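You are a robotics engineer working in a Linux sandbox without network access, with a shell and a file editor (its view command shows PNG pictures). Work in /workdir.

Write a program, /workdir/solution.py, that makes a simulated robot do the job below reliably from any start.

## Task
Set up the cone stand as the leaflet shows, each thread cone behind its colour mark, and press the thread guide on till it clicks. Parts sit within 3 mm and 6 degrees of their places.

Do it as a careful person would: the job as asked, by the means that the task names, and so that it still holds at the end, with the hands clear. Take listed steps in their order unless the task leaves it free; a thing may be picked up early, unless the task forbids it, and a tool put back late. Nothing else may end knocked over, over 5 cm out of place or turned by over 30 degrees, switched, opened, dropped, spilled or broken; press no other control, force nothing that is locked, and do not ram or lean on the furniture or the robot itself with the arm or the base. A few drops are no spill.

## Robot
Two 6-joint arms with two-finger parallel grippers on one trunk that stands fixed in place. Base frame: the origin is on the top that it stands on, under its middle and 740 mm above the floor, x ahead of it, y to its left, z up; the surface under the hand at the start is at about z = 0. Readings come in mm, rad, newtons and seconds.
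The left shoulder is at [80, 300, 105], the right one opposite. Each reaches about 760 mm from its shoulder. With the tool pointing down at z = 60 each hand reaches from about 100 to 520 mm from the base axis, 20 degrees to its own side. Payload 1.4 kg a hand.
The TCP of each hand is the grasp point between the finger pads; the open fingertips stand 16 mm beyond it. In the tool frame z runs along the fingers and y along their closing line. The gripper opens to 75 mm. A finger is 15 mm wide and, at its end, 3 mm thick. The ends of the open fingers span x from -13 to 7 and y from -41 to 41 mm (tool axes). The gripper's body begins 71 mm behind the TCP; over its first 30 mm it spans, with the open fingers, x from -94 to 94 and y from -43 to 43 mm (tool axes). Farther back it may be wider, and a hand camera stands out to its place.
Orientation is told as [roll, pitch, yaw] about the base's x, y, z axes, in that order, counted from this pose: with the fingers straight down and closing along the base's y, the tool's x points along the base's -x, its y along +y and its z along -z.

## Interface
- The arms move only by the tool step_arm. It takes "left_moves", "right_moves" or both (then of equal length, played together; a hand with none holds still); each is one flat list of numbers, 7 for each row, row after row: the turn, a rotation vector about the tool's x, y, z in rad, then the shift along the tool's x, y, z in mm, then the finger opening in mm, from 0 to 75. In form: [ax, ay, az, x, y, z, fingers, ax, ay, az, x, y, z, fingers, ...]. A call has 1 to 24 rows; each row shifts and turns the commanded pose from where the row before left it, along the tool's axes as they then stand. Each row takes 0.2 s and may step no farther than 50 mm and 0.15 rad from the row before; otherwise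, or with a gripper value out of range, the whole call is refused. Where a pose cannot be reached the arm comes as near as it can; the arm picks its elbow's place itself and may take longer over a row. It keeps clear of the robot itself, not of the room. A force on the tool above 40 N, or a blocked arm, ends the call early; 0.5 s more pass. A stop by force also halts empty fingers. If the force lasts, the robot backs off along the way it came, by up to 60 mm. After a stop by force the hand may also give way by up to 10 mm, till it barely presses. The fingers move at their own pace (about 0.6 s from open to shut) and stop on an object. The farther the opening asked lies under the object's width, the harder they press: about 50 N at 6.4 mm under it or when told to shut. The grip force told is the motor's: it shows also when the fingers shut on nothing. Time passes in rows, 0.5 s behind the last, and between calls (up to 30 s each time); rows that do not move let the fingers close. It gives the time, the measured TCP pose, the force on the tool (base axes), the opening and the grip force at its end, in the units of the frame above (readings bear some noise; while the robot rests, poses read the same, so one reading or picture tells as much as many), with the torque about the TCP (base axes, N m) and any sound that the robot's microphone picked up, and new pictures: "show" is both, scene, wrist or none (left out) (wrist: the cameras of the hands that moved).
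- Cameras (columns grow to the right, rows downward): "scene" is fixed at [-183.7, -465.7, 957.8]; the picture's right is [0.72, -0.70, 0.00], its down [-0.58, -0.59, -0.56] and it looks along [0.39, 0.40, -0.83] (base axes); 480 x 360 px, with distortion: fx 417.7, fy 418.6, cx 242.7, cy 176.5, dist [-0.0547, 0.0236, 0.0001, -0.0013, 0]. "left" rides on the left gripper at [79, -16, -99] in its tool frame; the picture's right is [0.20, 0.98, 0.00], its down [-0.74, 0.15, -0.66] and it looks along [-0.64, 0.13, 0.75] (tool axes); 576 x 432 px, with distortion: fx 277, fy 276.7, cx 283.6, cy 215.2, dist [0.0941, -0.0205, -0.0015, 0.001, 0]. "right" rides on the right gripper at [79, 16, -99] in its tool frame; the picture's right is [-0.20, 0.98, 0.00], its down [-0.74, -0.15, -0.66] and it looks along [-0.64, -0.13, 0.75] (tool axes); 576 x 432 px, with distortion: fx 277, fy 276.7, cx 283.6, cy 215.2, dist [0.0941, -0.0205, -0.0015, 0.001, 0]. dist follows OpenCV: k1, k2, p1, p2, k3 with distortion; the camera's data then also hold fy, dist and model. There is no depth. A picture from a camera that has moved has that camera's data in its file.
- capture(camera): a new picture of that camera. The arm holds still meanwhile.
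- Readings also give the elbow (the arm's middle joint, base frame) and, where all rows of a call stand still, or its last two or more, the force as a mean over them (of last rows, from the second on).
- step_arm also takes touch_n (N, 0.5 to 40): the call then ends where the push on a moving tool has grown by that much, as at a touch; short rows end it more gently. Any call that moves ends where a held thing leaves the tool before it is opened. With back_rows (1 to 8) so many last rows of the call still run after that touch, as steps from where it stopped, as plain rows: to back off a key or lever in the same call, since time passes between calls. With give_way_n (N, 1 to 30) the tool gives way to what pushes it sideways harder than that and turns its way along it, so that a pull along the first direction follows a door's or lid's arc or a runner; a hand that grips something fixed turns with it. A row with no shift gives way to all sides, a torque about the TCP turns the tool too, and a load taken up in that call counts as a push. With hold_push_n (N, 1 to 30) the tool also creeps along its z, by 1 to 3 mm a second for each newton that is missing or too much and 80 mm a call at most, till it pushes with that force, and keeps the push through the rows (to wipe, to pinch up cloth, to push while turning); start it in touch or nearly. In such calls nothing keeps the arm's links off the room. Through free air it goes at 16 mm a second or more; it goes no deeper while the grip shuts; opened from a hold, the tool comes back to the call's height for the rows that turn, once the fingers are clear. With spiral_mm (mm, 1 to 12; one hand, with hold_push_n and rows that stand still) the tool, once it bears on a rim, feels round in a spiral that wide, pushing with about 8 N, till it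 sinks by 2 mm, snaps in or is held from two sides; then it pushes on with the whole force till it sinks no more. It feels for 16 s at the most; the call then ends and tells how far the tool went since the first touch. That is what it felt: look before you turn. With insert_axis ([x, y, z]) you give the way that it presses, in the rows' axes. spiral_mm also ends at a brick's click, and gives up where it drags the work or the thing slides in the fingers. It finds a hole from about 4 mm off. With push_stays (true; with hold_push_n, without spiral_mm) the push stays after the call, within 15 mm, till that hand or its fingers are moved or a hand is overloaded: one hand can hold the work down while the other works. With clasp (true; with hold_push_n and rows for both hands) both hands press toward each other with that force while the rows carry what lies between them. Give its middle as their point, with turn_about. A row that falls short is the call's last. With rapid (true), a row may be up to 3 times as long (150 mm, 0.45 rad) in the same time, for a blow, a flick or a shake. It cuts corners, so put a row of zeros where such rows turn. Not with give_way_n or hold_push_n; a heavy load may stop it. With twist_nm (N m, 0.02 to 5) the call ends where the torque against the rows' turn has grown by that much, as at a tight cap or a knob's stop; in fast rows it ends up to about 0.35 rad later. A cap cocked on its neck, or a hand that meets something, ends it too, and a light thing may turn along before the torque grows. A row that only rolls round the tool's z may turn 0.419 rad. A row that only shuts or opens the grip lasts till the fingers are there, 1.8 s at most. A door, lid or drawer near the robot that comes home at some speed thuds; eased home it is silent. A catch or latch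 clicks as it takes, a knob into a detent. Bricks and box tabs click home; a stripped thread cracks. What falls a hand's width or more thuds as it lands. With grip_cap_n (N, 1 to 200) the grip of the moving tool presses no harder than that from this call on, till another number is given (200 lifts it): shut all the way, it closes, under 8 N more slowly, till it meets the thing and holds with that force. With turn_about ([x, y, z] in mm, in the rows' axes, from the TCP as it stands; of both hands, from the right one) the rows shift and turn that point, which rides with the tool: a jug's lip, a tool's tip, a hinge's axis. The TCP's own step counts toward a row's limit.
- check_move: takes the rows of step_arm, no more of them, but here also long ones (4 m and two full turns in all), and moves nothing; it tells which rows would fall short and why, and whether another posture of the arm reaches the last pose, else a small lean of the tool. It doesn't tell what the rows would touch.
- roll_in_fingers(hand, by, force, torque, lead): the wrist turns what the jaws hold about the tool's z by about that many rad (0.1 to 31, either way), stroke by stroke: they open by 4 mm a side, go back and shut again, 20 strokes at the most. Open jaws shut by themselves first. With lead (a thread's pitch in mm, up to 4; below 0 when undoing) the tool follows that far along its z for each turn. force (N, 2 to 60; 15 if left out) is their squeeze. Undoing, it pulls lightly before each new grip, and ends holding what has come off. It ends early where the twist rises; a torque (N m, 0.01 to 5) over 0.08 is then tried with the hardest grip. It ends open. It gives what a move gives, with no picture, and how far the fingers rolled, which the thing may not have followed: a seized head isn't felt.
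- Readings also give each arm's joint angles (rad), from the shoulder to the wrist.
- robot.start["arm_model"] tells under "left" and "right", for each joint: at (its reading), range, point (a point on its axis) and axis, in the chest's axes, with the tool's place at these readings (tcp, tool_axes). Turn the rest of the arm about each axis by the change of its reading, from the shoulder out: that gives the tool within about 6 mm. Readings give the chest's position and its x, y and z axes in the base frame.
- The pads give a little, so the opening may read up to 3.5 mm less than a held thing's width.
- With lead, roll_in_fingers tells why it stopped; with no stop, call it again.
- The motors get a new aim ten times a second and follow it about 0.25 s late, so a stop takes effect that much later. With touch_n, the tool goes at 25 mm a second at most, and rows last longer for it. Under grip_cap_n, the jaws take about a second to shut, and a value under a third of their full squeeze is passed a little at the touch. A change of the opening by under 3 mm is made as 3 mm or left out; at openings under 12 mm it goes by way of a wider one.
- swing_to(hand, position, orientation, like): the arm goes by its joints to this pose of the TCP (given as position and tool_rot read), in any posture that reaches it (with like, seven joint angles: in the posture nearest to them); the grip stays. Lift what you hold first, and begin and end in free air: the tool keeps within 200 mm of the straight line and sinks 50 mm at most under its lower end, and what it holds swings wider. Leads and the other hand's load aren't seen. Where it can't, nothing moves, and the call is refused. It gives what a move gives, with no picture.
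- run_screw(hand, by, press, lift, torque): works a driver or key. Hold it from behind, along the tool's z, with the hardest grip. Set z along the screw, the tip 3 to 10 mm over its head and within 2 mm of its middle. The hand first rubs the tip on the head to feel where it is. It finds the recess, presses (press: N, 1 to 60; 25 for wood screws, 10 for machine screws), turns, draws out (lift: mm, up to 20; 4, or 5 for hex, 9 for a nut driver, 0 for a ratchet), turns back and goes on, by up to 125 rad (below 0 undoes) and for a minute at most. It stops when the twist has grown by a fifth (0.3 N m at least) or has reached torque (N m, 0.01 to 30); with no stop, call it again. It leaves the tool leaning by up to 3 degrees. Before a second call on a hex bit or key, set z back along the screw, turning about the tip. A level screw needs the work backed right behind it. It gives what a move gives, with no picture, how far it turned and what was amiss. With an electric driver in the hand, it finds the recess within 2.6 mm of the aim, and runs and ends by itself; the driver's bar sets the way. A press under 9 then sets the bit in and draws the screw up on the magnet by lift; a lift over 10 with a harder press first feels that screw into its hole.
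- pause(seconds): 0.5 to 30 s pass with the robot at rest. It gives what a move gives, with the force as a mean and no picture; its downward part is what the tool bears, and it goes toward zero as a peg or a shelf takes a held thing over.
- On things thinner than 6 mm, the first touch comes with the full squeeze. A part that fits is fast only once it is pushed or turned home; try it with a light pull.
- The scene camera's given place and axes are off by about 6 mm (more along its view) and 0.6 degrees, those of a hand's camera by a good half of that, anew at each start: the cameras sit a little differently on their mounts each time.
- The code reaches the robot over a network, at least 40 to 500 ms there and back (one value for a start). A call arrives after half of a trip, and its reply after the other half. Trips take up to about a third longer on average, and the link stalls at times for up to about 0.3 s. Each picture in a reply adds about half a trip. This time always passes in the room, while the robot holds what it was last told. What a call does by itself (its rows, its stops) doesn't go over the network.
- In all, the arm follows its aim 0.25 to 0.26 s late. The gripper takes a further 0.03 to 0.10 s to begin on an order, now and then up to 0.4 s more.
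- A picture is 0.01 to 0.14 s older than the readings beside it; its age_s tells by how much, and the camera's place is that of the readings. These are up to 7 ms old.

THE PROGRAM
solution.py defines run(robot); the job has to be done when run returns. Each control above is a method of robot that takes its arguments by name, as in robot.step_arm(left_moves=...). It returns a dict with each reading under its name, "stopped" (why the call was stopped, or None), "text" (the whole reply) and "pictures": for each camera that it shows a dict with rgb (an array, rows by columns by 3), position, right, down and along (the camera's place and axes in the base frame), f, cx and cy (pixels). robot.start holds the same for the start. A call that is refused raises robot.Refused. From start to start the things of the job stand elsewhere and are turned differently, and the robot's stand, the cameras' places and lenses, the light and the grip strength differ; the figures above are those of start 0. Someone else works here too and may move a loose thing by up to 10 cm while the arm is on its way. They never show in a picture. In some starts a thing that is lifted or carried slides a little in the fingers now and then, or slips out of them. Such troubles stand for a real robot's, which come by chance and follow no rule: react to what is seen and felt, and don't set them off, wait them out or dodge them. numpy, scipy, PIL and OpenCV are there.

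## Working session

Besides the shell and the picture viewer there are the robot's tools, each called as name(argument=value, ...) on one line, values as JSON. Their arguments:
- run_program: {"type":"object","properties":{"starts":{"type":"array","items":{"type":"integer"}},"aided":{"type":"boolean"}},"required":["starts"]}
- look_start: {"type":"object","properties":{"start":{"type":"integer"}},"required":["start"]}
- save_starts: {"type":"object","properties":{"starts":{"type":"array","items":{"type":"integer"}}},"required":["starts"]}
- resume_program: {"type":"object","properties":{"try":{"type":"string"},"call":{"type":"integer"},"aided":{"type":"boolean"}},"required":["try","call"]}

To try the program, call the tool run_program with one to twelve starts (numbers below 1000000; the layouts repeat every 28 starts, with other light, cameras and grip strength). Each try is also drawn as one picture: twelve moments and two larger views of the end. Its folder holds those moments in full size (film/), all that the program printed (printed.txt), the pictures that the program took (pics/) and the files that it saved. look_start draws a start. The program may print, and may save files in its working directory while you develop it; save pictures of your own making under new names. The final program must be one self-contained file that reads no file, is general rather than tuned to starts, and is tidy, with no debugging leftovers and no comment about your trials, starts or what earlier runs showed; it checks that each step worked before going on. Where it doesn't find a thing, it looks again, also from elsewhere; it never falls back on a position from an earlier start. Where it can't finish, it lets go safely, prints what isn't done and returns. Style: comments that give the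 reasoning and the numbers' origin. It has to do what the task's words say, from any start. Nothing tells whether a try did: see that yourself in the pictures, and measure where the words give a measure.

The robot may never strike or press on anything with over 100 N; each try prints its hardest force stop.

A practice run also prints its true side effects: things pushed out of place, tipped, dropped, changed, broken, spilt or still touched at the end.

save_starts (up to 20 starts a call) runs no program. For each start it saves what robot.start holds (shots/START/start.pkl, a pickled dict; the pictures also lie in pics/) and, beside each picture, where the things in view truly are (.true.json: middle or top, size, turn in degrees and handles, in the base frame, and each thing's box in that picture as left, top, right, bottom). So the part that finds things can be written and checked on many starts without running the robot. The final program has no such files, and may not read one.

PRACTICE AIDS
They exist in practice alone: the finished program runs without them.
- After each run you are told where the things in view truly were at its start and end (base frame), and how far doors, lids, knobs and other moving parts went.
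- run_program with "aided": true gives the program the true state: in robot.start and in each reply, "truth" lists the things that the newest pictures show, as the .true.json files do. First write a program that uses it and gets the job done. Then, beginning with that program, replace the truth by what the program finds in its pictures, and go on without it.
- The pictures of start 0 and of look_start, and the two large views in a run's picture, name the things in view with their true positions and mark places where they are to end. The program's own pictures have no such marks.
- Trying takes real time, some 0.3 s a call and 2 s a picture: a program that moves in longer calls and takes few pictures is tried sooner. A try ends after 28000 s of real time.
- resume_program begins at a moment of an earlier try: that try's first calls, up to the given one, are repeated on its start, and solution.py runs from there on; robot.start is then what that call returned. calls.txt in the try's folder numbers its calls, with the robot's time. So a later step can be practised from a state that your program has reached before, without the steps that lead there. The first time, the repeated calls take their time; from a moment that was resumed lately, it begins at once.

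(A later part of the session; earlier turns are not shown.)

```bash
cd /workdir; cat src/g_job.py
```

```text
# ---------------------------------------------------------------- the job

class Seat(namedtuple("Seat", "kind stand offset")):
    """Where a kind of part belongs on the base."""

    @property
    def place(self):
        return self.stand.place @ self.offset

    def miss(self, thing):
        """How far a part is above this seat, beside it, and turned from it."""
        step = step_between(self.place, self.kind.nearest(thing.place, self.place))
        return step[5], norm(step[3:5]), norm(step[:3])

    def over(self, arm, height):
        """The tool pose that holds the arm's load this high over the seat."""
        return self.kind.nearest(self.place @ pose(height * UP), arm.tool @ inverse(arm.grip.tool)) @ arm.grip.tool

    def take(self, thing):
        thing.place = self.kind.nearest(self.place, thing.place) if self.kind.round else self.place
        thing.seat = inverse(self.stand.place) @ thing.place


class Job:
    def __init__(self, robot):
        self.arms = [Arm(robot, side) for side in ("left", "right")]
        self.scene = Scene(self.arms)
        self.eyes = Eyes(robot, self.scene)
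        self.colours = None                   # of the marks
        self.part, self.seat = None, None     # what is being worked on
        self.fumbles = 0                      # setbacks since it was picked up
        self.presses = 0                      # on the thread guide
        for arm in self.arms:
            self.eyes.measure_mount(arm, robot.start["pictures"][arm.side])

    @property
    def carrier(self):
        return next((arm for arm in self.arms if arm.load), None)

    @property
    def clicked(self):
        return any(sound in arm.heard for arm in self.arms for sound in ("click", "snap"))

    def prepare(self):
        for arm in self.arms:      # straight up from between whatever is near, then back toward the shoulder
            arm.slide(shifted(aimed(yaw_of(arm.tool @ DOWNWARD), 15 * DEG), where(arm.tool) * (1, 1, 0) + 175 * UP))
            arm.slide(arm.drawn_in(arm.q[0], 170), 25)
        views = self.eyes.survey()
        self.colours = self.eyes.read_marks(views)
        self.scene.stand.kind = base(self.colours)
        self.eyes.search([], views[3:])

    def open_seats(self):
        """The empty seats of the first of the leaflet's steps that is not done."""
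        on_pad, on_mast = PLATE_TOP + 8, PLATE_TOP + MAST_LENGTH - GUIDE.depth
        steps = [[(PAD, u, PLATE_TOP) for u in SPINDLES], [(HOLDER, u, on_pad) for u in SPINDLES],
                 [(CONES[colour], u, on_pad) for colour, u in zip(self.colours, SPINDLES)],
                 [(MAST, 0, PLATE_TOP)], [(GUIDE, 0, on_mast)]]
        self.scene.update()
        for step in steps:
            empty = [Seat(kind, self.scene.stand, pose((u, 0, z))) for kind, u, z in step
                     if not any(t.seat is not None and abs(t.seat[0, 3] - u) < 1 for t in self.scene.of(kind))]
            if empty:
                return empty
        return []

    def choose(self, things):
        """One of these parts and a seat for it, with the first leg of its route; None if no part has one.

        Far seats come first, so that no hand has to reach over mounted parts; near parts, for the same reason.
        """
        pairs, best = [(thing, seat) for seat in self.open_seats() for thing in things if thing.kind is seat.kind], None
        stock = sum(where(thing.place) / len(pairs) for thing, _ in pairs)
        for thing, seat in sorted(pairs, key=lambda pair: (-norm(where(pair[1].place) - stock), where(pair[0].place)[0])):
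            leg = self.scene.route(thing, seat.place)
            if leg and (best is None or leg.cost < best[2].cost):
                best = thing, seat, leg
            if best and best[2].cost < 2 * RELAY_COST:
                break
        return best

    def advance(self):
        """Picks up a part unless one is held, and brings it to its seat or to a place on the way there."""
        scene = self.scene
        if not self.carrier:
            self.part, free = None, [t for t in scene.things if isinstance(t.kind, Part) and t.seat is None]
            plate = Obstacles([apply(scene.stand.place, block(344, 96, 0, 100))])
            in_the_way = [t for t in free if plate.gap([s[None] for s in t.solids()])[0] < 0]
            self.part, self.seat, leg = self.choose(in_the_way) or self.choose(free) or (None, None, None)
            if not leg:
                raise Trouble(f"no {self.open_seats()[0].kind.name} is to be seen that can be brought to its place")
            scene.setbacks.append(leg.take)      # till it has turned out otherwise
            self.pick(leg.arm, self.part, leg.grip, leg.take)
            scene.setbacks.pop()
        leg = scene.route(self.part, self.seat.place) or scene.route(self.part)
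        if not leg:
            raise Trouble(f"no room to put the {self.part.kind.name} down")
        scene.setbacks.append(leg.give)
        if leg.last:
            self.put_on(leg.arm, self.seat, leg.give)
        else:
            self.set_down(leg.arm, leg.give)
            self.look([leg.arm], self.part)
        scene.setbacks.pop()

    def go(self, arm, tool):
        self.eyes.park(self.scene.other(arm))
        if not self.eyes.travel(arm, arm.angles_for(tool)):
            raise Trouble(f"no clear way for the {arm.side} hand")

    def look(self, arms, thing, with_stand=False):
        return self.eyes.measure([self.eyes.picture(arm) for arm in arms], thing, with_stand)

    def lift_off(self, arm):
        """Raises a load till it is clear of any spindle, peg or socket."""
        self.scene.update()
        thing, rise = arm.load, LIFT + 5 - np.vstack(arm.load.solids())[:, 2].min()
        for above, beside, _ in (seat.miss(thing) for seat in self.open_seats() if seat.kind is thing.kind):
            rise = max(rise, thing.kind.depth + HOVER - above) if beside < 25 else rise
        if rise > 5:
            arm.slide(shifted(arm.tool, rise * UP), 5)

    def pick(self, arm, thing, grip, tool):
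        kind = thing.kind
        arm.fingers(grip.width + kind.play)
        self.go(arm, tool @ pose(-BACK_OFF * UP))
        for _ in range(3):       # seen from here, the part's pose bears the same error as the hand's
            self.look([arm], thing)
            thing.place = kind.nearest(thing.place, tool @ inverse(grip.tool))
            tool = thing.place @ grip.tool
            if norm(where(tool @ pose(-BACK_OFF * UP)) - where(arm.tool)) < 7:
                break
            arm.slide(tool @ pose(-BACK_OFF * UP))
        short, height = arm.approach(tool, tool[:3, 2], 1.5), apply(tool, PINCH)[2]
        # Pads and the guide are held by the very fingertips; but beside a guide on its side, those may meet the table.
        delicate = kind is PAD or (kind is GUIDE and height > 14)
        if kind is MAST and height < 22:      # lying, it is only 8 mm high: the fingertips feel for the table
            arm.sink(8)
            tool = shifted(tool, (where(arm.tool) - where(tool))[2] * UP)
        elif short > (4 if delicate else 7):
            raise Trouble(f"the fingers met something before the {kind.name}")
        for _ in range(2):       # felt springs back late, so the grip is slack for the first second
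            arm.fingers(kind.shut, grip_cap_n=kind.squeeze)
        # The fingers centre the part and set it square between them; what they missed by otherwise stays.
        taken, width = nudged(grip.tool, step_between(tool, arm.tool) * (0, 1, 0, 1, 0, 1)), grip.width
        if kind is MAST:      # they also tell, better than pictures do, which face it lay on
            width = min(MAST_SIDES, key=lambda side: abs(side - arm.width))
            taken = taken if width == grip.width else about(UP, np.pi / 2) @ taken
        if not (kind.shut or width) - 6 < arm.width < width + 3:
            raise Trouble(f"the fingers did not shut on the {kind.name}")
        arm.load, arm.grip, self.fumbles = thing, Grip(0 * UP, taken, 0 * UP, width), 0
        self.scene.mast_in_tray &= kind is not MAST
        self.lift_off(arm)
        if kind is not MAST:      # its own hand's camera sees too little of the mast
            self.look([arm], thing)
        if norm(where(arm.grip.tool) - where(taken)) > 13:      # it would not stay in the fingers for long
            arm.sink(np.vstack(thing.solids())[:, 2].min() + 5)
            self.release(arm)
            raise Trouble(f"the {kind.name} slid in the fingers")

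    def post_watcher(self, arm, seat, seen=()):
        """Brings the other hand's camera to see the seat from the side, out of the carrying hand's way.

        Where the cones hide the socket, a view of the mast above them still tells where its foot is.
        """
        watcher, kind = self.scene.other(arm), seat.kind
        tip, seated = apply(seat.place, (kind.depth + HOVER / 2) * UP), seat.over(arm, 0)
        way = arm.angles_for(np.array([seat.over(arm, kind.depth / 2), seated, seated @ pose(-BACK_OFF * UP)]))
        wishes = dict(seen=seen, also=[solid for body in arm.bodies(way, loaded=False) for solid in body], steep=0.45,
                      across=unit((tip - where((watcher if seen else arm).camera)) * (1, 1, 0)))
        aims = ((0, 200), (70, 200), (70, 300)) if kind is MAST else ((0, 150), (0, 260))
        return any(self.eyes.go_to_see(watcher, tip + higher * UP, distance, **wishes) for higher, distance in aims)

    def enter(self, arm, seat, cameras, thorough):
        """Lines the load up over its seat and lowers it by a part of the way; tells whether it went on."""
        thing, depth = arm.load, seat.kind.depth
        for _ in range(3):
            self.look(cameras, thing, True)
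            miss = step_between(arm.tool, seat.over(arm, depth + HOVER))
            if norm(miss[3:]) < 8 and norm(miss[:3]) < 2.5 * DEG:
                break
            if norm(miss[3:]) > 30 or norm(miss[:3]) > 12 * DEG:       # more than the room kept round the hand allows for
                raise Trouble(f"the {thing.kind.name} is far off its line")
            arm.slide(seat.over(arm, depth + HOVER), 4)
        arm.approach(seat.over(arm, depth + 13), -UP, 0.8)      # the joints' slack is then taken up as it will stay
        views = [self.eyes.picture(camera) for camera in cameras]
        if thorough and len(cameras) > 1 and self.post_watcher(arm, seat, [cameras[1].q]):
            views.append(self.eyes.picture(cameras[1]))
        self.eyes.measure(views, thing, True)
        arm.approach(seat.over(arm, depth + 3), -UP, 0.6)
        arm.sink((where(arm.tool) - where(seat.over(arm, depth - 14)))[2])
        above, beside, turned = seat.miss(self.look(cameras, thing, True))
        return above < depth - 6 and beside < 4.5 and turned < 10 * DEG

    def put_on(self, arm, seat, tool):
        scene, thing, kind = self.scene, arm.load, seat.kind
        hover = shifted(tool, (kind.depth + HOVER) * UP)
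        self.go(arm, hover)
        cameras = [arm, scene.other(arm)] if self.post_watcher(arm, seat) else [arm]
        # A flat hand's camera looks past the stand. With no other to watch, it takes the stand's measure beforehand.
        if len(cameras) == 1 and flatness(tool) > 1 and self.eyes.go_to_see(arm, apply(seat.place, kind.depth * UP), 200):
            self.look(cameras, thing, True)
            self.go(arm, hover)
        for each in self.arms:      # only a click from now on counts
            each.heard = ""
        for attempt in range(3):      # the mast's foot is out of its own hand's sight, so that takes a third view
            if self.enter(arm, seat, cameras, attempt or kind is MAST):
                break
            self.lift_off(arm)
        else:
            raise Trouble(f"the {kind.name} does not go on")
        arm.sink(seat.miss(thing)[0] + 3)
        scene.update()
        if seat.miss(thing)[0] > 7:
            raise Trouble(f"the {kind.name} sticks on its way down")
        seat.take(thing)
        self.release(arm)
        if kind is HOLDER:
            if not self.eyes.fills([self.eyes.picture(arm)], thing):
                raise Trouble("the cone holder is not on its pad")
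            return
        found = self.look(cameras, thing, True)
        if np.any(np.abs(seat.miss(found)) > (5, 5, 6 * DEG)):      # the task's limits, and 2 mm for the pictures' error
            thing.seat, thing.place = None, found.place
            raise Trouble(f"the {kind.name} does not sit right")

    def set_down(self, arm, tool):
        self.go(arm, shifted(tool, LIFT * UP))
        held_up = arm.approach(shifted(tool, 10 * UP), -UP, 3.0)
        ahead = DEAD_BAND if held_up else arm.sink((where(arm.tool) - where(tool))[2] + 8)
        arm.slide(shifted(arm.tool, max(ahead - 2, DEAD_BAND / 2) * UP))      # eases the push, or the hand would drop as it lets go
        self.release(arm)

    def release(self, arm):
        self.scene.update()
        opening = arm.grip.width + arm.load.kind.play
        arm.load = None
        arm.fingers(opening)
        arm.slide(arm.tool @ pose(-BACK_OFF * UP), 8)

    def press_guide(self):
        """Held by its rod, the guide would cant under a firm push. So the shut fingers press on the hub itself."""
        self.part = guide = self.scene.of(GUIDE)[0]
        top = apply(guide.place, HUB_TOP * UP)
        arm, tool = self.scene.pressing(top) or (None, None)
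        if not arm:
            raise Trouble("no hand can press on the thread guide")
        self.scene.setbacks.append(tool)
        arm.fingers(40)
        self.go(arm, shifted(tool, BACK_OFF * UP))
        tool = shifted(tool, apply(self.look([arm], guide).place, HUB_TOP * UP) - top)
        arm.fingers(0)
        arm.approach(shifted(tool, 4 * UP), -UP)
        arm.sink(16, 7)
        self.presses += 1
        arm.press(lambda: self.clicked)
        arm.slide(shifted(arm.tool, BACK_OFF * UP))
        if not self.clicked:
            raise Trouble("the thread guide did not click")

    def get_clear(self, arm):
        """Takes a hand out of whatever it was in the middle of. It keeps a part that it still holds."""
        scene, thing = self.scene, arm.load
        arm.fingers(arm.opening)
        if thing and arm.holding:
            return self.lift_off(arm)
        if thing:
            scene.update()
            above, beside, _ = self.seat.miss(thing)
            if beside < 8 and above < thing.kind.depth + 2 * HOVER:      # it may have dropped into place
                self.seat.take(thing)
            else:
                scene.things.remove(thing)
        arm.load, obstacles = None, scene.obstacles(arm)
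        if arm.opening < WIDE_OPEN and (thing or arm.holding):
            arm.fingers(max(arm.width, arm.grip.width if thing else 0) + 12)
        if obstacles.gap(arm.bodies(arm.q[None]))[0] < 15 or thing:
            ways = [between(arm.tool, shifted(arm.tool, BACK_OFF * way), 4) for way in (-arm.tool[:3, 2], UP)]
            ways = [way for way in ways if np.isfinite(arm.strain(way[-1], 0))]
            if ways:
                arm.slide(max(ways, key=lambda way: obstacles.gap(arm.bodies(arm.angles_for(way))).sum())[-1], 8)

    def put_aside(self, arm):
        leg = self.scene.route(arm.load)
        if not leg:
            raise Trouble(f"no room to put the {arm.load.kind.name} down")
        self.set_down(arm, leg.give)

    def sits_in_hand(self, arm):
        """Whether a load is about as it was taken. Its own hand's camera sees too little of the mast to tell."""
        try:
            return arm.load.kind is MAST or bool(self.look([arm], arm.load))
        except Trouble:
            return False

    def regain(self):
        """After a setback: frees the hands, and finds out where everything is now."""
        scene, part = self.scene, self.part
        for arm in self.arms:
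            self.get_clear(arm)
        self.fumbles += 1
        if self.carrier and not (self.fumbles < 4 and self.sits_in_hand(self.carrier)):      # a new grip may do better
            self.put_aside(self.carrier)
        if self.carrier and scene.stand_found:
            return
        spots = [where(t.place) * (1, 1, 0) for t in (scene.stand, None if self.carrier else part) if t]
        self.eyes.search(spots, doubted=[part])
        for seat in self.open_seats():
            for thing in scene.of(seat.kind):
                if thing.seat is None and thing in scene.loose() and np.all(np.abs(seat.miss(thing)) < (7, 7, 10 * DEG)):
                    seat.take(thing)

    def work(self):
        """Goes on with the job from wherever it stands."""
        if self.colours is None:
            self.prepare()
        else:
            self.regain()
        while self.open_seats():
            self.advance()
        if not self.clicked and self.presses < 4:       # what has not clicked by then would have to be forced
            self.press_guide()

    def leave(self):
        """Puts down what is held and takes the hands away."""
        for arm in self.arms:
            self.get_clear(arm)
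            if arm.load:
                self.put_aside(arm)
        for arm in self.arms:
            self.eyes.park(arm)
            arm.fingers(WIDE_OPEN)

    def report(self):
        if self.colours is None:
            return "Not done: nothing is set up, as the stand and its parts were not found."
        if self.open_seats():
            names = ", ".join(seat.kind.name for seat in self.open_seats())
            return f"Not done: still to go on are {names}, and the parts of any later steps."
        return "Done." if self.clicked else "Not done: the thread guide is on the mast, but it has not clicked."


def run(robot):
    job = Job(robot)
    for task, tries in ((job.work, 20), (job.leave, 3)):
        for _ in range(tries):
            try:
                task()
                break
            except (Trouble, robot.Refused) as trouble:
                print("Setback:", trouble)
    print(job.report())
```

```bash
cd /workdir; cat src/a_geometry.py src/b_arm.py
```

```text
"""Sets up the cone stand in the leaflet's order: felt pads, cone holders, thread cones, mast, thread guide.

The joint readings are degrees off, so the arms first calibrate themselves on what their cameras see. Things are
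located by fitting their outlines to the hand cameras' pictures. Every move is planned against convex shapes of all
known things; a part that no single grip can bring to its place goes by way of the table. Before a part goes on, it
and the stand are measured in the same pictures, which cancels what is left of the arm's error.

Units are mm, rad and N. Sizes of things and of the hand were measured in pictures unless a comment says otherwise.
"""
from collections import namedtuple
from itertools import islice, permutations

import cv2
import numpy as np
from scipy.linalg import block_diag
from scipy.optimize import least_squares
from scipy.spatial import ConvexHull
from scipy.spatial.transform import Rotation

DEG = np.pi / 180
X, Y, UP = np.eye(3)
HERE = np.eye(4)


class Trouble(Exception):
    """A step did not work out as expected."""


# ---------------------------------------------------------------- poses (4 x 4; leading axes broadcast)

def turn(vector):
    vector = np.asarray(vector, float)
    return Rotation.from_rotvec(vector.reshape(-1, 3)).as_matrix().reshape(vector.shape + (3,))


def pose(place=(0, 0, 0), matrix=np.eye(3)):
    place = np.asarray(place, float)
    result = np.zeros(np.broadcast_shapes(place.shape[:-1], matrix.shape[:-2]) + (4, 4))
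    result[..., :3, :3], result[..., :3, 3], result[..., 3, 3] = matrix, place, 1
    return result


def about(axis, angle, place=(0, 0, 0)):
    return pose(place, turn(np.multiply.outer(angle, axis)))


def inverse(p):
    back = np.swapaxes(p[..., :3, :3], -1, -2)
    return pose(-(back @ p[..., :3, 3:])[..., 0], back)


def apply(p, points):
    points = np.asarray(points, float)
    if points.ndim == 1:
        return p[..., :3, :3] @ points + p[..., :3, 3]
    return points @ np.swapaxes(p[..., :3, :3], -1, -2) + p[..., None, :3, 3]


def shifted(p, by):
    return pose(p[..., :3, 3] + by, p[..., :3, :3])


def nudged(p, step):
    """The pose moved by step = (turn, shift), both along its own axes."""
    return p @ pose(step[..., 3:], turn(step[..., :3]))


def step_between(a, b):
    """The step with nudged(a, step) == b."""
    d = inverse(a) @ b
    vector = Rotation.from_matrix(d[..., :3, :3].reshape(-1, 3, 3)).as_rotvec()
    return np.concatenate([vector.reshape(d.shape[:-2] + (3,)), d[..., :3, 3]], -1)


def between(a, b, count):
    """`count` poses on the straight way from a to b, the last being b."""
    return nudged(a, np.outer(np.arange(1, count + 1) / count, step_between(a, b)))


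def where(p):
    return p[..., :3, 3]


def yaw_of(p):
    return np.arctan2(p[..., 1, 0], p[..., 0, 0])


def lean_of(p):
    return np.arccos(np.clip(p[..., 2, 2], -1, 1))


def norm(v):
    return np.sqrt((v * v).sum(-1))


def unit(v):
    return v / np.maximum(norm(v), 1e-9)[..., None]


def spread(degrees, mm):
    """Covariance of a step, from the standard deviations of its turn and shift."""
    return np.diag(np.r_[np.ones(3) * degrees * DEG, np.ones(3) * mm] ** 2)


def carried(offset):
    """Turns a step of a pose p into the same motion as a step of p @ offset."""
    back = offset[:3, :3].T
    return np.block([[back, np.zeros((3, 3))], [back @ np.cross(np.eye(3), offset[:3, 3]).T, back]])


def circle(count):
    return np.arange(count) * 2 * np.pi / count


def grid(*axes):
    return np.stack(np.meshgrid(*axes, indexing="ij"), -1).reshape(-1, len(axes)).astype(float)


# ---------------------------------------------------------------- convex solids (as sets of corner points)

def block(width, depth, *heights):
    return grid((-width / 2, width / 2), (-depth / 2, depth / 2), heights)


def lathe(*profile, count=32):
    """Rings about z; the profile lists (radius, height)."""
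    a = circle(count)
    return np.vstack([np.c_[r * np.cos(a), r * np.sin(a), np.full(count, z)] for r, z in profile])


def rounded(width, depth, radius, *heights):
    ring = apply(about(UP, np.pi / 32), lathe(*[(radius, z) for z in heights]))
    ring[:, :2] += np.sign(ring[:, :2]) * (width / 2 - radius, depth / 2 - radius)
    return ring


def along_x(points):
    return points[:, [2, 0, 1]]


# The widest gap between two convex solids along any direction is a lower bound of their distance. These directions
# (the six axes first) are some 10 degrees apart, which gives away a few mm at most.
COMPASS = np.vstack([np.eye(3), -np.eye(3)] + [lathe((np.cos(e), np.sin(e)), count=int(48 * np.cos(e)))
                                               for e in np.arange(-80, 81, 10) * DEG]).astype(np.float32)
FAR = 45.0     # gaps wider than this are all alike


class Obstacles:
    """Convex solids; those in `grown` count as 12 mm larger all round."""

    def __init__(self, solids, grown=()):
        self.extent = np.array([(s @ COMPASS.T).max(0) for s in (*solids, *grown)], np.float32)
        self.extent[len(solids):] += 12

    def gap(self, bodies):
        """The least gap to any of the bodies, for each of their poses; a body is [pose, corner, xyz]."""
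        least = np.full(len(bodies[0]), FAR, np.float32)
        for body in bodies:
            body = body.astype(np.float32)
            rough = (np.c_[body.min(1), -body.max(1)][:, None] - self.extent[:, :6]).max(2)
            n, m = np.nonzero(rough < least[:, None])
            rows, index = np.unique(n, return_inverse=True)
            near = np.full((len(rows), len(COMPASS)), np.inf, np.float32)
            for corner in body[rows].swapaxes(0, 1):
                np.minimum(near, corner @ COMPASS.T, out=near)
            np.minimum.at(least, n, (near[index] - self.extent[m]).max(1))
        return least


# ---------------------------------------------------------------- the arms

DOWNWARD = pose(matrix=np.diag([-1.0, 1.0, -1.0]))    # the tool pose from which roll, pitch and yaw are counted
JOINTS = [0, 1, 3, 4, 5, 6]                           # the third of the seven readings is a fixed joint
WIDE_OPEN = 75.0


def aimed(yaw, tilt):
    """A tool with a level closing line, its fingers tilted from straight down toward the heading `yaw`."""
    return about(UP, yaw) @ about(Y, -tilt) @ DOWNWARD


def finger_solids(opening):
    """Tip and root of each wedge-shaped finger, in tool axes."""
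    waist = [(7.1, 7.45, -11.1), (7.1, 0, -11.1), (-28.5, 0.7, -11.1)]
    tip = np.array([(7, 0, 16), (7, 2.73, 16), (-5.1, 0, 16), (-5.1, 2.73, 16)] + waist)
    root = np.array(waist + [(7.3, 26.8, -58), (7.3, 0, -58), (-72.7, 4.7, -58)])
    return [(s + Y * opening / 2) * (1, side, 1) for side in (1, -1) for s in (tip, root)]


class Chain:
    """An arm's kinematics in closed form: a turntable, three parallel pitch joints and two crossing wrist joints.

    Points in the arm's upright plane are complex numbers (radius - i height), so a pitch is a multiplication.
    """

    def __init__(self, model, chest):
        points = apply(chest, np.array(model["point"])[JOINTS])
        axes = unit(np.array(model["axis"])[JOINTS]) @ chest[:3, :3].T
        tool = chest @ pose(model["tcp"], Rotation.from_matrix(np.transpose(model["tool_axes"])).as_matrix())
        wrist = points[5] + axes[5] * ((points[4] - points[5]) @ axes[5])
        self.foot = points[0] * (1, 1, 0)
        ahead, nose = np.cross(axes[1], UP), np.cross(tool[:3, 2], axes[1])
        sense = np.sign((axes * [UP, axes[1], axes[1], axes[1], -nose, tool[:3, 2]]).sum(1))    # the arms are mirrored
        flat = (np.vstack([points[1:4], wrist]) - self.foot) @ (ahead - 1j * UP)
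        self.shoulder, self.upper, self.fore = flat[0], abs(flat[1] - flat[0]), abs(flat[2] - flat[1])
        self.hand = (flat[3] - flat[2]) / (unit(nose) @ (ahead - 1j * UP))
        self.wrist = apply(inverse(tool), wrist)
        self.limits = np.sort(sense * (np.array(model["range"]).T - model["at"])[:, JOINTS], 0) + self.angles(tool)
        self.limits[0, 2] = 0.3    # a straighter elbow adds no reach worth having and can't be steered finely

    def frames(self, q):
        """Poses of the upper arm, forearm, wrist motor and tool."""
        frame = about(UP, q[..., 0], self.foot)
        frames = []
        for k, link in enumerate((self.shoulder, self.upper, self.fore)):
            frame = frame @ about(Y, q[..., k + 1], (link.real, 0, -link.imag))
            frames.append(frame)
        frame = frame @ about(-X, q[..., 4], (self.hand.real, 0, -self.hand.imag)) @ about(-UP, q[..., 5])
        return frames + [frame @ DOWNWARD @ pose(-self.wrist)]

    def tool(self, q):
        return self.frames(q)[3]

    def outreach(self, q):
        """How far out the wrist is from the turntable's axis."""
        links = np.exp(1j * np.cumsum(q[..., 1:4], -1)) @ (self.upper, self.fore, self.hand)
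        return (self.shoulder + links).real

    def angles(self, tool):
        """Joint angles with the elbow up; out of reach, the elbow comes out straight, which is past its limit."""
        w = apply(tool, self.wrist) - self.foot
        heading = np.arctan2(w[..., 1], w[..., 0])
        m = about(UP, -heading) @ tool @ DOWNWARD
        pitch = np.arctan2(m[..., 0, 2], m[..., 2, 2])
        span = norm(w[..., :2]) - 1j * w[..., 2] - self.shoulder - self.hand * np.exp(1j * pitch)
        elbow = np.arccos(np.clip((abs(span) ** 2 - self.upper ** 2 - self.fore ** 2)
                                  / (2 * self.upper * self.fore), -1, 1))
        shoulder = np.angle(span) - np.angle(self.upper + self.fore * np.exp(1j * elbow))
        return np.stack([heading, shoulder, elbow, pitch - shoulder - elbow, np.arcsin(np.clip(m[..., 1, 2], -1, 1)),
                         -np.arctan2(m[..., 1, 0], m[..., 1, 1])], -1)


# The palm with its racks, the wrist behind it and the camera with its stalk; all but the racks are grown by 4 mm.
def palm_solids(sign):
    camera = grid((62, 100), (-20 - 16 * sign, 20 - 16 * sign), (-124, -81))
    stalk = np.vstack([camera[camera[:, 2] < -100], grid((-30,), (-12, 12), (-150, -118))])
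    return [grid((-99, 10), (-52, 52), (-58, -90)), lathe((36, -90), (36, -200), count=8) - 44 * X, camera, stalk]


LINKS = [grid((115, 295), (-40, 40), (-35, 35)), grid((-35, 280), (-35, 35), (-35, 55)),
         np.vstack([grid((-35, 60), (-38, 38), (35,)), grid((-35, 104), (-38, 38), (-45, -110))])]
HAND_MASS = np.array([-40.0, 0, -100])     # about the middle of the gripper's body

# The robot's own guard keeps a hand farther from the trunk than their shapes would. To check_move it answers as if
# balls round the fingers, palm and camera had to stay out of rods: the beam between the arms and each arm's foot.
GUARDED = np.array([(-21, 0, -26, 53), (-41, 0, -69, 71), (85, 0, -104, 22)], float)       # middle and radius
TRUNK = [((-8, -380, 13), (-8, 380, 13), 51)] + [((45, y, 0), (45, y, 88), 78) for y in (-300, 300)]     # ends and radius

# What an arm's readings may be off by (standard deviations): joint zeros, sag of four joints for 300 mm of lever,
# the arm's footing, and the camera's mount once that is measured against the fingers.
ERROR_SIZES = np.r_[[3 * DEG] * 6, [0.5 * DEG] * 4, [0.3 * DEG] * 3, [2.0] * 3, [0.2 * DEG] * 3, [0.6] * 3]
STIFFNESS = np.array([80, 80, 80, 10, 10, 10]) * 1000.0    # of the joints, N mm / rad, from lag against force
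FINGERTIP = np.array([7.0, 0, 16])         # the lowest corner of fingers that tilt forward
PINCH = np.array([2.0, 0, 10])             # about where the fingers meet the parts
FIRM_PUSH, HARDEST_PUSH = 30, 36           # push fits take up to 30 N, and the arm stops itself at 40
DEAD_BAND = 7.0                            # by how much a command may turn back before the tool follows
TOUCH = 10.0                               # friction alone seldom shows as that much in a slow, straight move
ROW_MM, ROW_RAD = 35.0, 0.12               # well inside the longest row allowed


class Arm:
    """One arm. All poses that go in and out are true poses, as far as `errors` tells them from the readings."""

    def __init__(self, robot, side):
        start = robot.start
        self.robot, self.side, self.sign = robot, side, 1 if side == "left" else -1
        self.chain = Chain(start["arm_model"][side], pose(start["chest position"], np.transpose(start["chest axes"])))
        self.palm = palm_solids(self.sign)
        self.errors = np.zeros(len(ERROR_SIZES))
        self.opening = WIDE_OPEN
        self.load, self.grip = None, None       # the thing held, and how
        self.heard = ""
        self.note(start)
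        self.mount = self.given_mount = inverse(self.reading) @ camera_of(start["pictures"][side])
        self.mount_support = 0.5                # a fit of the fingers must be better than this to count

    def note(self, reply):
        angles = reply[self.side + "_tool_rot"]
        self.reading = pose(reply[self.side + "_position"], Rotation.from_euler("xyz", angles).as_matrix()) @ DOWNWARD
        self.width, self.reply = reply[self.side + "_opening"], reply
        self.heard += str(reply.get("heard", ""))
        return reply

    @property
    def holding(self):
        return self.width > 1.5 and self.reply[self.side + "_gripper_force"] > 1

    def slack(self, q, errors):
        """True minus read joint angles."""
        frames = self.chain.frames(q)
        mass = apply(frames[3], HAND_MASS)
        pivots = [(where(f), f[..., :3, 1]) for f in frames[:3]]
        pivots.append((apply(frames[3], self.chain.wrist), frames[2][..., :3, 0]))
        levers = np.stack([np.cross(mass - point, axis)[..., 2] for point, axis in pivots], -1)
        result = np.zeros_like(q) + errors[:6]
        result[..., 1:5] += errors[6:10] * levers / 300
        return result

    def footing(self, errors):
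        return nudged(pose(self.chain.foot), errors[10:16]) @ pose(-self.chain.foot)

    def true_angles(self, reading, errors):
        q = self.chain.angles(reading)
        return q + self.slack(q, errors)

    def true_camera(self, reading, errors):
        return self.footing(errors) @ self.chain.tool(self.true_angles(reading, errors)) @ nudged(self.mount, errors[16:])

    @property
    def q(self):
        return self.true_angles(self.reading, self.errors)

    @property
    def tool(self):
        return self.tool_at(self.q)

    @property
    def camera(self):
        return self.true_camera(self.reading, self.errors)

    def tool_at(self, q):
        return self.footing(self.errors) @ self.chain.tool(q)

    def angles_for(self, tool):
        return self.chain.angles(inverse(self.footing(self.errors)) @ tool)

    def berth(self, q):
        """How far the hand is from where the robot's own guard would stop it; that is good to some 12 mm."""
        balls = apply(self.chain.tool(q - self.errors[:6]), GUARDED[:, :3])
        return np.min([norm(balls - balls.clip(a, b)) - radius - GUARDED[:, 3] for a, b, radius in TRUNK], (0, -1))

    def room(self, q):
        """How far the joints stay from their limits, both as they are and as they are read.

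        Being well into the guard counts as a limit too. So does a wrist within 55 mm of the turntable's axis: past
        it, the arm may come out turned about.
        """
        low, high = self.chain.limits + np.sort([np.zeros(6), self.errors[:6]], 0)[::-1]
        nearness = np.minimum(self.berth(q) + 20, self.chain.outreach(q) - 55) / self.chain.fore
        return np.minimum(np.minimum(q - low, high - q).min(-1), nearness)

    def strain(self, tool, margin=0.025):
        """A cost for the posture at these tool poses; infinite where they are out of reach."""
        q = self.angles_for(tool)
        room = self.room(q)
        cost = np.maximum(0, 1 - room / 0.2) ** 2 + 4 * np.maximum(0, 1 - room / 0.07) ** 2
        cost += 0.2 * q[..., 4] ** 2 + 0.05 * q[..., 5] ** 2 + np.maximum(0, -2 - self.berth(q)) / 2
        return np.where(room > margin, cost, np.inf)

    def drawn_in(self, heading, radius):
        """A tool pose over the table's things, close to the arm's foot, from which the camera sees them well."""
        return about(UP, heading, self.chain.foot) @ shifted(aimed(0, 17 * DEG), (radius, 0, 125 + 0.35 * radius))

    def bodies(self, q, opening=None, loaded=True):
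        """The solids of the fingers, hand, links and load, at these joint angles."""
        frames = [self.footing(self.errors) @ f for f in self.chain.frames(q)]
        hand = finger_solids(self.width if opening is None else opening) + self.palm
        if loaded and self.load:
            hand = hand + [apply(inverse(self.grip.tool), s) for s in self.load.kind.solids]
        return [apply(frames[3], s) for s in hand] + [apply(f, s) for f, s in zip(frames, LINKS)]

    def load_gap(self, q):
        """How far the load stays from the arm's own upper arm and forearm."""
        frames = self.chain.frames(q)
        load = frames[3] @ inverse(self.grip.tool)
        return np.min([Obstacles([link]).gap([apply(inverse(frame) @ load, s) for s in self.load.kind.solids])
                       for frame, link in zip(frames, LINKS[:2])], 0)

    def steps_along(self, path):
        """Rows through these joint angles.

        They are steps from the present reading. So whatever the soft joints lag behind their command is kept, and
        each move makes up for what the one before fell short.
        """
        read = path - self.slack(path - self.errors[:6], self.errors)
        poses = np.concatenate([self.reading[None], self.chain.tool(read)])
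        steps = []
        for a, b in zip(poses, poses[1:]):
            step = step_between(a, b)
            part = np.concatenate([a[None], between(a, b, int(max(norm(step[:3]) / ROW_RAD, norm(step[3:]) / ROW_MM)) + 1)])
            steps += list(step_between(part[:-1], part[1:]))
        return steps

    def play(self, steps, **options):
        """Sends steps as rows; returns why they were stopped, if they were."""
        for first in range(0, len(steps), 24):
            rows = [float(v) for step in steps[first:first + 24] for v in (*step, self.opening)]
            if self.note(self.robot.step_arm(**{self.side + "_moves": rows}, **options))["stopped"]:
                break
        return self.reply["stopped"]

    def follow(self, path, **options):
        """Goes through these joint angles; tells whether a touch that was asked for ended that early."""
        for _ in range(12):
            stopped = self.play(self.steps_along(path), **options)
            if not stopped or (options and "left the tool" not in stopped):
                return bool(stopped)
            # Felt that gives way is at times taken for lost. Then the fingers still press on it.
            if "left the tool" not in stopped or not self.holding:
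                break
            path = path[norm(path - self.q).argmin():]
        raise Trouble(f"the {self.side} arm {stopped}")

    def slide(self, goal, pace=12.0, **options):
        """Goes straight to a tool pose, `pace` mm a row."""
        step = step_between(self.tool, goal)
        count = int((norm(step[3:]) + 150 * norm(step[:3])) / pace) + 1
        return self.follow(self.angles_for(between(self.tool, goal, count)), **options)

    def approach(self, goal, way, within=1.0):
        """Comes to a tool pose along the direction `way`; returns how far short of it the hand was held up.

        A joint at rest sticks and then jumps, but one that keeps going one way keeps a steady lag. So the rest of
        the way is halved again and again, and each step makes up for the one before.
        """
        lost = 0.0
        for _ in range(10):
            miss = where(goal) - where(self.tool)
            rest = miss @ way
            if rest < -2 or (rest < 1.5 and norm(miss - rest * way) < within):
                break
            aim = shifted(goal, -max(0, rest / 2 - 2) * way)
            stopped = self.slide(aim, 3.5, touch_n=TOUCH)
            lost += DEAD_BAND if stopped else (where(aim) - where(self.tool)) @ way
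            if lost > 1.9 * DEAD_BAND:
                return (where(goal) - where(self.tool)) @ way
        return 0.0

    def sink(self, depth, force=TOUCH):
        """Goes straight down from where the tool is, till it bears on something.

        Returns how far the command has then gone ahead of the tool, which a flat hand's soft wrist may let grow to
        centimetres. A stop at a touch takes that back by itself.
        """
        goal, ahead = where(self.tool)[2] - depth, 0.0
        for _ in range(12):       # friction may hold the tool back or pass for a touch, but not twice at one place
            before = where(self.tool)[2]
            stopped = self.slide(shifted(self.tool, (goal - before) * UP), 4.0, touch_n=force)
            rest = where(self.tool)[2] - goal
            ahead = 0.0 if stopped else ahead + rest
            if before - where(self.tool)[2] < 2 or rest < 4:
                break
        return ahead

    def yielding(self, q):
        """How far each joint gives way, for each newton with which the fingertips press straight down."""
        heights = apply(self.tool_at(q[..., None, :] + 1e-4 * np.eye(7, 6, -1)), FINGERTIP)[..., 2]
        return (heights[..., :1] - heights[..., 1:]) / 1e-4 / STIFFNESS

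    def press(self, done):
        """Presses down on what the fingertips touch, 3 N more at a time, till done() holds; then eases off.

        A command that merely went down would also push sideways, since the wrist is softer than the arm. So each
        joint's command goes ahead by just what that joint will give way.
        """
        ramp = self.chain.tool(self.chain.angles(self.reading) + np.outer(np.arange(HARDEST_PUSH + 1), self.yielding(self.q)))
        for level in range(3, HARDEST_PUSH + 1, 3):
            if self.play(step_between(ramp[level - 3:level], ramp[level - 2:level + 1])):
                raise Trouble(f"the {self.side} arm {self.reply['stopped']}")
            force = np.array(self.reply[self.side + "_force"])
            if done() or force[2] > HARDEST_PUSH - 3 or force[2] < 0.6 * level - 4 or norm(force[:2]) > 8:
                break
        self.play(step_between(ramp[level:0:-1], ramp[level - 1::-1]))

    def fingers(self, opening, **options):
        self.opening = float(min(opening, WIDE_OPEN))
        self.play([np.zeros(6)] * 3, **options)


def camera_of(picture):
    axes = np.transpose([picture["right"], picture["down"], picture["along"]])
    return pose(picture["position"], Rotation.from_matrix(axes).as_matrix())
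```

```bash
cd /workdir; cat src/d_things.py
```

```text
# ---------------------------------------------------------------- the things (origin: middle of the underside)

DARK = (-1, -1, -1)
SIDE_TILTS = (-120, -105, -90, -75, -60, -45, -30, 60, 75, 90, 105, 120)      # of grips for a part that has fallen over


class Kind:
    """What all things of one kind share.

    `solids` are kept clear of; the first `flat` of them are supports that lie on the table and hide nothing.
    `cores` have the kind's `look` and `holes` don't; they serve to find it, in steps of `pitch` mm.
    `outlines` serve to measure it. `stances` are the ways in which it may rest, at about one of the `levels`.
    `turns` map it onto itself. `lookalikes` don't, but give it much the same outline; each comes with the share of
    its outline by which it must fit better, to make up for being less likely.
    """

    def __init__(self, name, look, solids, outlines, cores=None, holes=(), flat=0, stances=(HERE,), levels=(0,),
                 turns=1, lookalikes=(), pitch=4.0):
        self.name, self.look, self.solids, self.outlines, self.levels = name, look, solids, outlines, levels
        self.cores, self.holes, self.flat, self.pitch = solids[:1] if cores is None else cores, holes, flat, pitch
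        self.stances, self.turns, self.round = np.array(stances), about(UP, circle(turns)), turns > 4
        self.lookalikes = lookalikes
        self.faces = [np.unique(ConvexHull(s).equations.round(3), axis=0) for s in solids[flat:]]
        corners = np.vstack(self.cores)
        self.middle = (corners.min(0) + corners.max(0)) / 2
        self.radius = norm(np.vstack(solids) - self.middle).max()

    def screens(self, view, place, others):
        """What may hide this thing's outlines: its own solids (shrunk by 1 mm) and others near the line of sight."""
        result = [(faces + (0, 0, 0, 1.0), place, False) for faces in self.faces]
        sight = apply(place, self.middle) - where(view.camera)
        for kind, other in others:
            to = apply(other, kind.middle) - where(view.camera)
            if norm(unit(to) - unit(sight)) < 1.2 * (kind.radius / norm(to) + self.radius / norm(sight)):
                result += [(faces - (0, 0, 0, 1.5), other, kind.look == self.look == "dark") for faces in kind.faces]
        return result

    def headed(self, stance):
        """A stance in all the headings that look different: 15 degrees apart, or 5 if a core is long."""
        poses = about(UP, circle(24 if np.ptp(np.vstack(self.cores), axis=0).max() < 120 else 72)) @ stance
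        alike = [k for k, p in enumerate(poses) if k and norm(step_between(p, stance @ self.turns)[:, :3]).min() < 0.01]
        return poses[:min(alike, default=None)]

    def nearest(self, place, other):
        """Of the poses that look like `place`, the one that is turned least from `other`."""
        if self.round:
            return place @ about(UP, yaw_of(inverse(place) @ other))
        alike = place @ self.turns
        return alike[norm(step_between(alike, other)[:, :3]).argmin()]


class Grip:
    """A way to hold a part: the tool's pose in the part's axes, and the part's width between the fingers."""

    def __init__(self, spot, tool, touch, width, cost=0.0):
        self.tool = pose(spot) @ tool @ pose(np.negative(touch))     # `touch`, in tool axes, meets the part's `spot`
        self.width, self.cost = width, cost


class Part(Kind):
    """A kind of thing that the robot handles.

    `depth`: how far it slides onto its seat. `squeeze`: the grip force. `play`: how much wider the fingers open.
    `shut` is the opening asked for in a grip, and `held` the part's shape then. `steep`: how much a flat hand harms.
    """

    def __init__(self, *args, grips, depth, squeeze, play, steep=1.0, levels=(5,), **options):
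        super().__init__(*args, levels=levels, **options)
        self.depth, self.squeeze, self.play, self.steep, self.shut, self.held = depth, squeeze, play, steep, 0, self
        tools = np.array([g.tool for g in grips])
        gaps = Obstacles(self.solids).gap([apply(tools, s) for s in palm_solids(1) + palm_solids(-1)])
        self.grips = [g for g, gap in zip(grips, gaps) if gap > 3]


def lying(angle, height, length):
    """The stance of a round part on its side."""
    return about(Y, angle * DEG, (0, 0, height)) @ pose((0, 0, -length / 2))


def slanted(height, touch, width, tilts, yaw=0.0, cost=0.0):
    return [Grip(height * UP, aimed(yaw, t * DEG), touch, width, cost) for t in tilts]


def pad():
    """The fingertips' lowest corner stays 2 mm over the pad's underside, and 2.5 mm to the side of its middle.

    Felt gives way in the grip and turns oval; 10 mm of that make some 4 N, which is ample for a few grams.
    """
    grips = [Grip((-2.5, 0, 2), aimed(0, t * DEG), FINGERTIP, 59) for t in (5, 12, 18, 24, 30, 36)]
    solid, rim = lathe((29.5, 0), (29.5, 8), count=24), lathe((29.5, 0.7), (29.5, 7.3))
    part = Part("felt pad", "dark", [solid], [Outline(rim, DARK, greyer=1.5)], turns=24, levels=(15, 4), grips=grips,
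                depth=72, squeeze=12, play=10)
    part.shut = 49
    oval = (1, part.shut / 59, 1)
    part.held = Kind(part.name, "dark", [solid * oval], turns=24,
                     outlines=[Outline(rim * oval, DARK, greyer=1.5), Outline(lathe((3.5, 8)) * oval, DARK, 2, facing=UP)])
    return part


def holder():
    """Its eight fins make a ragged outline, which therefore counts less than its round foot and bore."""
    whole = lathe((18, 0), (18, 2.5), (14.2, 36), (12, 42))
    outlines = [Outline(whole, DARK, keep=lambda p, eye: p[:, 2] < 4, greyer=2),
                Outline(whole, DARK, 0.5, keep=lambda p, eye: p[:, 2] >= 4, greyer=2),
                Outline(lathe((3.27, 42.7)), DARK, facing=UP), Outline(lathe((3.27, 0)), DARK, facing=-UP)]
    # The last ones keep the camera and palm just off the table both where it lies and where it stands, either end up.
    grips = slanted(22, (1, 0, 9), 32, (0, 10, 18, 25, 32, 40, 48, *SIDE_TILTS))
    grips += slanted(30, (1, 0, 10), 31, (55,), cost=0.5) + slanted(20, (1, 0, 9), 32, (-135,))
    return Part("cone holder", "dark", [lathe((18, 0), (14.5, 36), (12.3, 42), count=16)], outlines, turns=24,
                stances=(HERE, lying(95, 16, 42)), lookalikes=[(about(X, np.pi, 42 * UP), 0.1)],
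                grips=grips, depth=64, squeeze=30, play=16)


THREADS = {"yellow": (0.5, 0.5, -1), "green": (-1, 1, 0), "red": (1, -1, 0), "blue": (-1, 0, 1)}    # their tones


def cone(colour):
    thread = ((27, 7.5), (20.8, 89.2), (19.6, 95))
    outlines = [Outline(lathe(*thread), THREADS[colour], keep=lambda p, eye: p[:, 2] < 92),
                Outline(lathe((9.8, 106)), DARK, facing=UP),
                Outline(lathe((14.15, 95), (12.1, 106)), (0, 0, 1), keep=lambda p, eye: p[:, 2] > 96)]
    solids = [lathe((27, 0), *thread, count=16), lathe((14.15, 95), (12.1, 106), count=12)]
    grips = slanted(74, (1, 0, 8), 44, (-45, -30, 0, 10, 18, 25, 32, 40, 48)) + slanted(66, (1, 0, 9), 45, (14, 20), cost=0.5)
    grips += slanted(55, (1, 0, 8), 47, (45, *SIDE_TILTS), cost=0.5)
    return Part(colour + " thread cone", colour, solids, outlines, cores=[lathe(*thread, count=16)], turns=24,
                stances=(HERE, lying(94.3, 23.5, 106)), pitch=5.5, grips=grips, depth=64, squeeze=40, play=14)


MAST_LENGTH, MAST_SIDES = 196.0, (14, 8)


def mast():
    """Both ends are chamfered and look alike, but the guide clicks only on the one that was uppermost in the tray."""
    bar = block(*MAST_SIDES, 0, MAST_LENGTH)
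    outlines = [Outline(np.vstack([block(14, 8, 2, MAST_LENGTH - 2), block(12, 6, 0, MAST_LENGTH)]), EITHER)]
    outlines += [Outline(block(14, 0, 2, MAST_LENGTH - 2) + 4 * side, EITHER, 2, facing=side, mirror=True) for side in (Y, -Y)]
    grips, stances = [], []
    for yaw, (width, depth) in ((np.pi / 2, MAST_SIDES), (0, MAST_SIDES[::-1])):
        for height, cost in ((183, 0), (165, 0.02), (135, 0.1)):
            grips += slanted(height, (0, 0, 6), width, (10, 20, 30, 40, 50, 60, 75, 90), yaw, cost)
        # It may lie on either face. Then the fingertips' lowest corner comes within 1 mm of the table.
        stances.append(about(Y, np.pi / 2, (-MAST_LENGTH / 2, 0, depth / 2)) @ about(UP, -yaw))
        grips += [Grip(apply(about(UP, yaw), (depth / 2 - 1, 0, height)), aimed(yaw, t * DEG), (7 if t > 90 else -5.1, 0, 16),
                       width, 0.6) for height in (184, 160, 130, 98, 66, 36, 12) for t in (53, 60, 68, 78, 90, 105, 120, 132)]
    return Part("mast", "metal", [bar], outlines, turns=2, pitch=3.0, grips=grips, depth=28, squeeze=40, play=18, steep=0.2,
                stances=stances, levels=(4, 18), lookalikes=[(about(UP, np.pi / 2), 0)])


HUB_TOP = 26.5


def guide():
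    """It is held by its rod, beside the hub: so the hand may lean any way, as it must to reach the mast's top."""
    hub, height = block(23.5, 19.45, 0, HUB_TOP), 21.6
    rods = [along_x(lathe((2, a), (2, b), count=8)) + height * UP for a, b in ((-140, -70), (-70, -12), (12, 70), (70, 140))]
    eyelets = [block(12, 3, 9, 20) + u * X for u in SPINDLES]
    rod = along_x(lathe((2.2, -140), (2.2, 140), count=12)) + height * UP
    outlines = [Outline(hub, DARK, greyer=1.5), Outline(rod, EITHER, keep=lambda p, eye: np.abs(p[:, 0]) > 16, greyer=3)]
    leans = np.array([12, 24, 36, 48, 60, 75, 90])
    grips = [Grip((25, 0, height), about(X, lean * DEG) @ aimed(0, tilt * DEG), (1, 0, 10), 4,
                  max(0, abs(lean) - 45) / 30 + tilt / 100) for lean in (*-leans, 0, *leans) for tilt in (0, 16, 30)]
    # For a mast that is too near one arm and too far from the other: a grip between the eyelets, pointing at the hub.
    grips += [Grip((-95, 0, height), about(X, lean * DEG) @ aimed(0, 50 * DEG), (1, 0, 10), 4, 2.5) for lean in range(-60, 61, 20)]
    # Upside down, its rod is too near the table, so it is taken by the hub. The last tilt can lay it on its side.
    grips += slanted(10, (1, 0, 11), 19.5, (-150, -170)) + slanted(8, (1, 0, 13), 23.5, (-150, -170, 138), np.pi / 2)
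    rolls = about(X, circle(4), HUB_TOP / 2 * UP) @ pose(-HUB_TOP / 2 * UP)      # only the rod's place tells them apart
    return Part("thread guide", "dark", [hub] + rods + eyelets, outlines, turns=2, pitch=3.0, grips=grips, depth=18,
                squeeze=50, play=12, steep=0, stances=(HERE, shifted(rolls[1], -3.5 * UP), rolls[2]),
                lookalikes=[(roll, 0.02) for roll in rolls[1:]])


SPINDLES = (-132, -54, 54, 132)       # along the base's x; the colour marks lie on their -y side
PLATE_TOP, SOCKET_TOP, SPINDLE_TOP = 12.0, 39.6, 84.0


def marks():
    return [block(31.8, 10.85, PLATE_TOP) + (u, -38.4, 0) for u in SPINDLES]


def base(colours=None):
    """Each mark shows best in the channel that its colour lacks; until the colours are read, all channels count."""
    plate, socket = rounded(343.4, 95.6, 16.4, 2.6, 11.3), block(23.55, 19.5, PLATE_TOP, SOCKET_TOP)
    spindles = [lathe((3, PLATE_TOP), (3, 81), (1.3, SPINDLE_TOP), count=12) + u * X for u in SPINDLES]
    lacks = {"yellow": (0, 0, -1), "green": (-1, 0, 0), "red": (0, -1, 0), "blue": (-1, 0, 0)}
    outlines = [Outline(plate, (-0.4, 0, 1), 0.7, keep=lambda p, eye: p[:, 2] > 10.5),
                Outline(rounded(343.7, 95.25, 16.4, 3.1, 11.6), (-0.7, 0, 1), 0.2, keep=lambda p, eye: p[:, 2] < 5),
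                Outline(socket, DARK), Outline(block(14.2, 8.2, SOCKET_TOP), DARK, facing=UP)]
    outlines += [Outline(m, lacks[colours[k]] if colours else DARK) for k, m in enumerate(marks())]
    outlines += [Outline(s, EITHER, 0.3) for s in spindles]
    return Kind("base", "pale", [block(344, 96, 0, PLATE_TOP), socket] + spindles, outlines, [plate],
                [socket] + marks(), flat=1, pitch=6.0)


BOARD_TOP = 8.0


def board(name, width, depth, pegs, turns):
    """A wooden tray. The edges of its top are the ones to see: on the far side as outline, on the near side as ridge."""
    slab = block(width, depth, 0, BOARD_TOP)
    outlines = [Outline(block(width, depth, BOARD_TOP + 0.3), (0, 1, 0))]
    return Kind(name, "timber", [slab] + pegs, outlines, flat=1, turns=turns, pitch=7.0)


# The pad tray has a 3 x 3 grid of places, 76 mm apart: four pads on pedestals, four bare pegs, the mast's socket.
PAD_PLACES = np.array([(-76, -76, 15), (0, -76, 15), (76, -76, 15), (-76, 0, 15)], float)
BARE_PEGS = np.array([(0, 0, 0), (76, 0, 0), (-76, 76, 0), (0, 76, 0)], float)
MAST_PLACE = np.array([76, 76, BOARD_TOP])


def tray():
    pegs = [lathe((2.7, BOARD_TOP), (2.7, 25), count=8) + (x, y, 0) for x, y, _ in (*PAD_PLACES, *BARE_PEGS)]
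    return board("pad tray", 224, 224, pegs + [block(24, 20, 0, 26) + MAST_PLACE], 1)


def full_tray():
    """The tray with its pads on: their pattern is easy to find, and it tells which way round the tray lies."""
    pads = [PAD.outlines[0].points + p for p in PAD_PLACES]
    solids = TRAY.solids[:1] + [PAD.solids[0] + p for p in PAD_PLACES] + [MAST.solids[0] + MAST_PLACE]
    return Kind("pad tray", "dark", solids, TRAY.outlines + [Outline(p, DARK, greyer=1.5) for p in pads], pads, flat=1, pitch=8.0)


def leaflet():
    """An A3 sheet that leans back by 27 degrees; the origin is the middle of its lower edge."""
    sheet = np.array([(x, y, z) for x, z in ((0, 0), (134, 265)) for y in (-210, 210)], float)
    lower = np.minimum(sheet, (50.6, 999, 100))
    return Kind("leaflet", "pale", [np.vstack([sheet, sheet[:2] + 193 * X])],
                [Outline(sheet, (-0.5, 0, 1), keep=lambda p, eye: p[:, 2] < 60)], [lower], pitch=12.0)


PAD, HOLDER, MAST, GUIDE = pad(), holder(), mast(), guide()
CONES = {colour: cone(colour) for colour in THREADS}
TRAY = tray()
FULL_TRAY, LEAFLET = full_tray(), leaflet()
CONE_TRAY = board("cone tray", 190, 190, [], 4)
REST = board("guide rest", 90, 56, [block(14, 8, BOARD_TOP, 27)], 2)
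```

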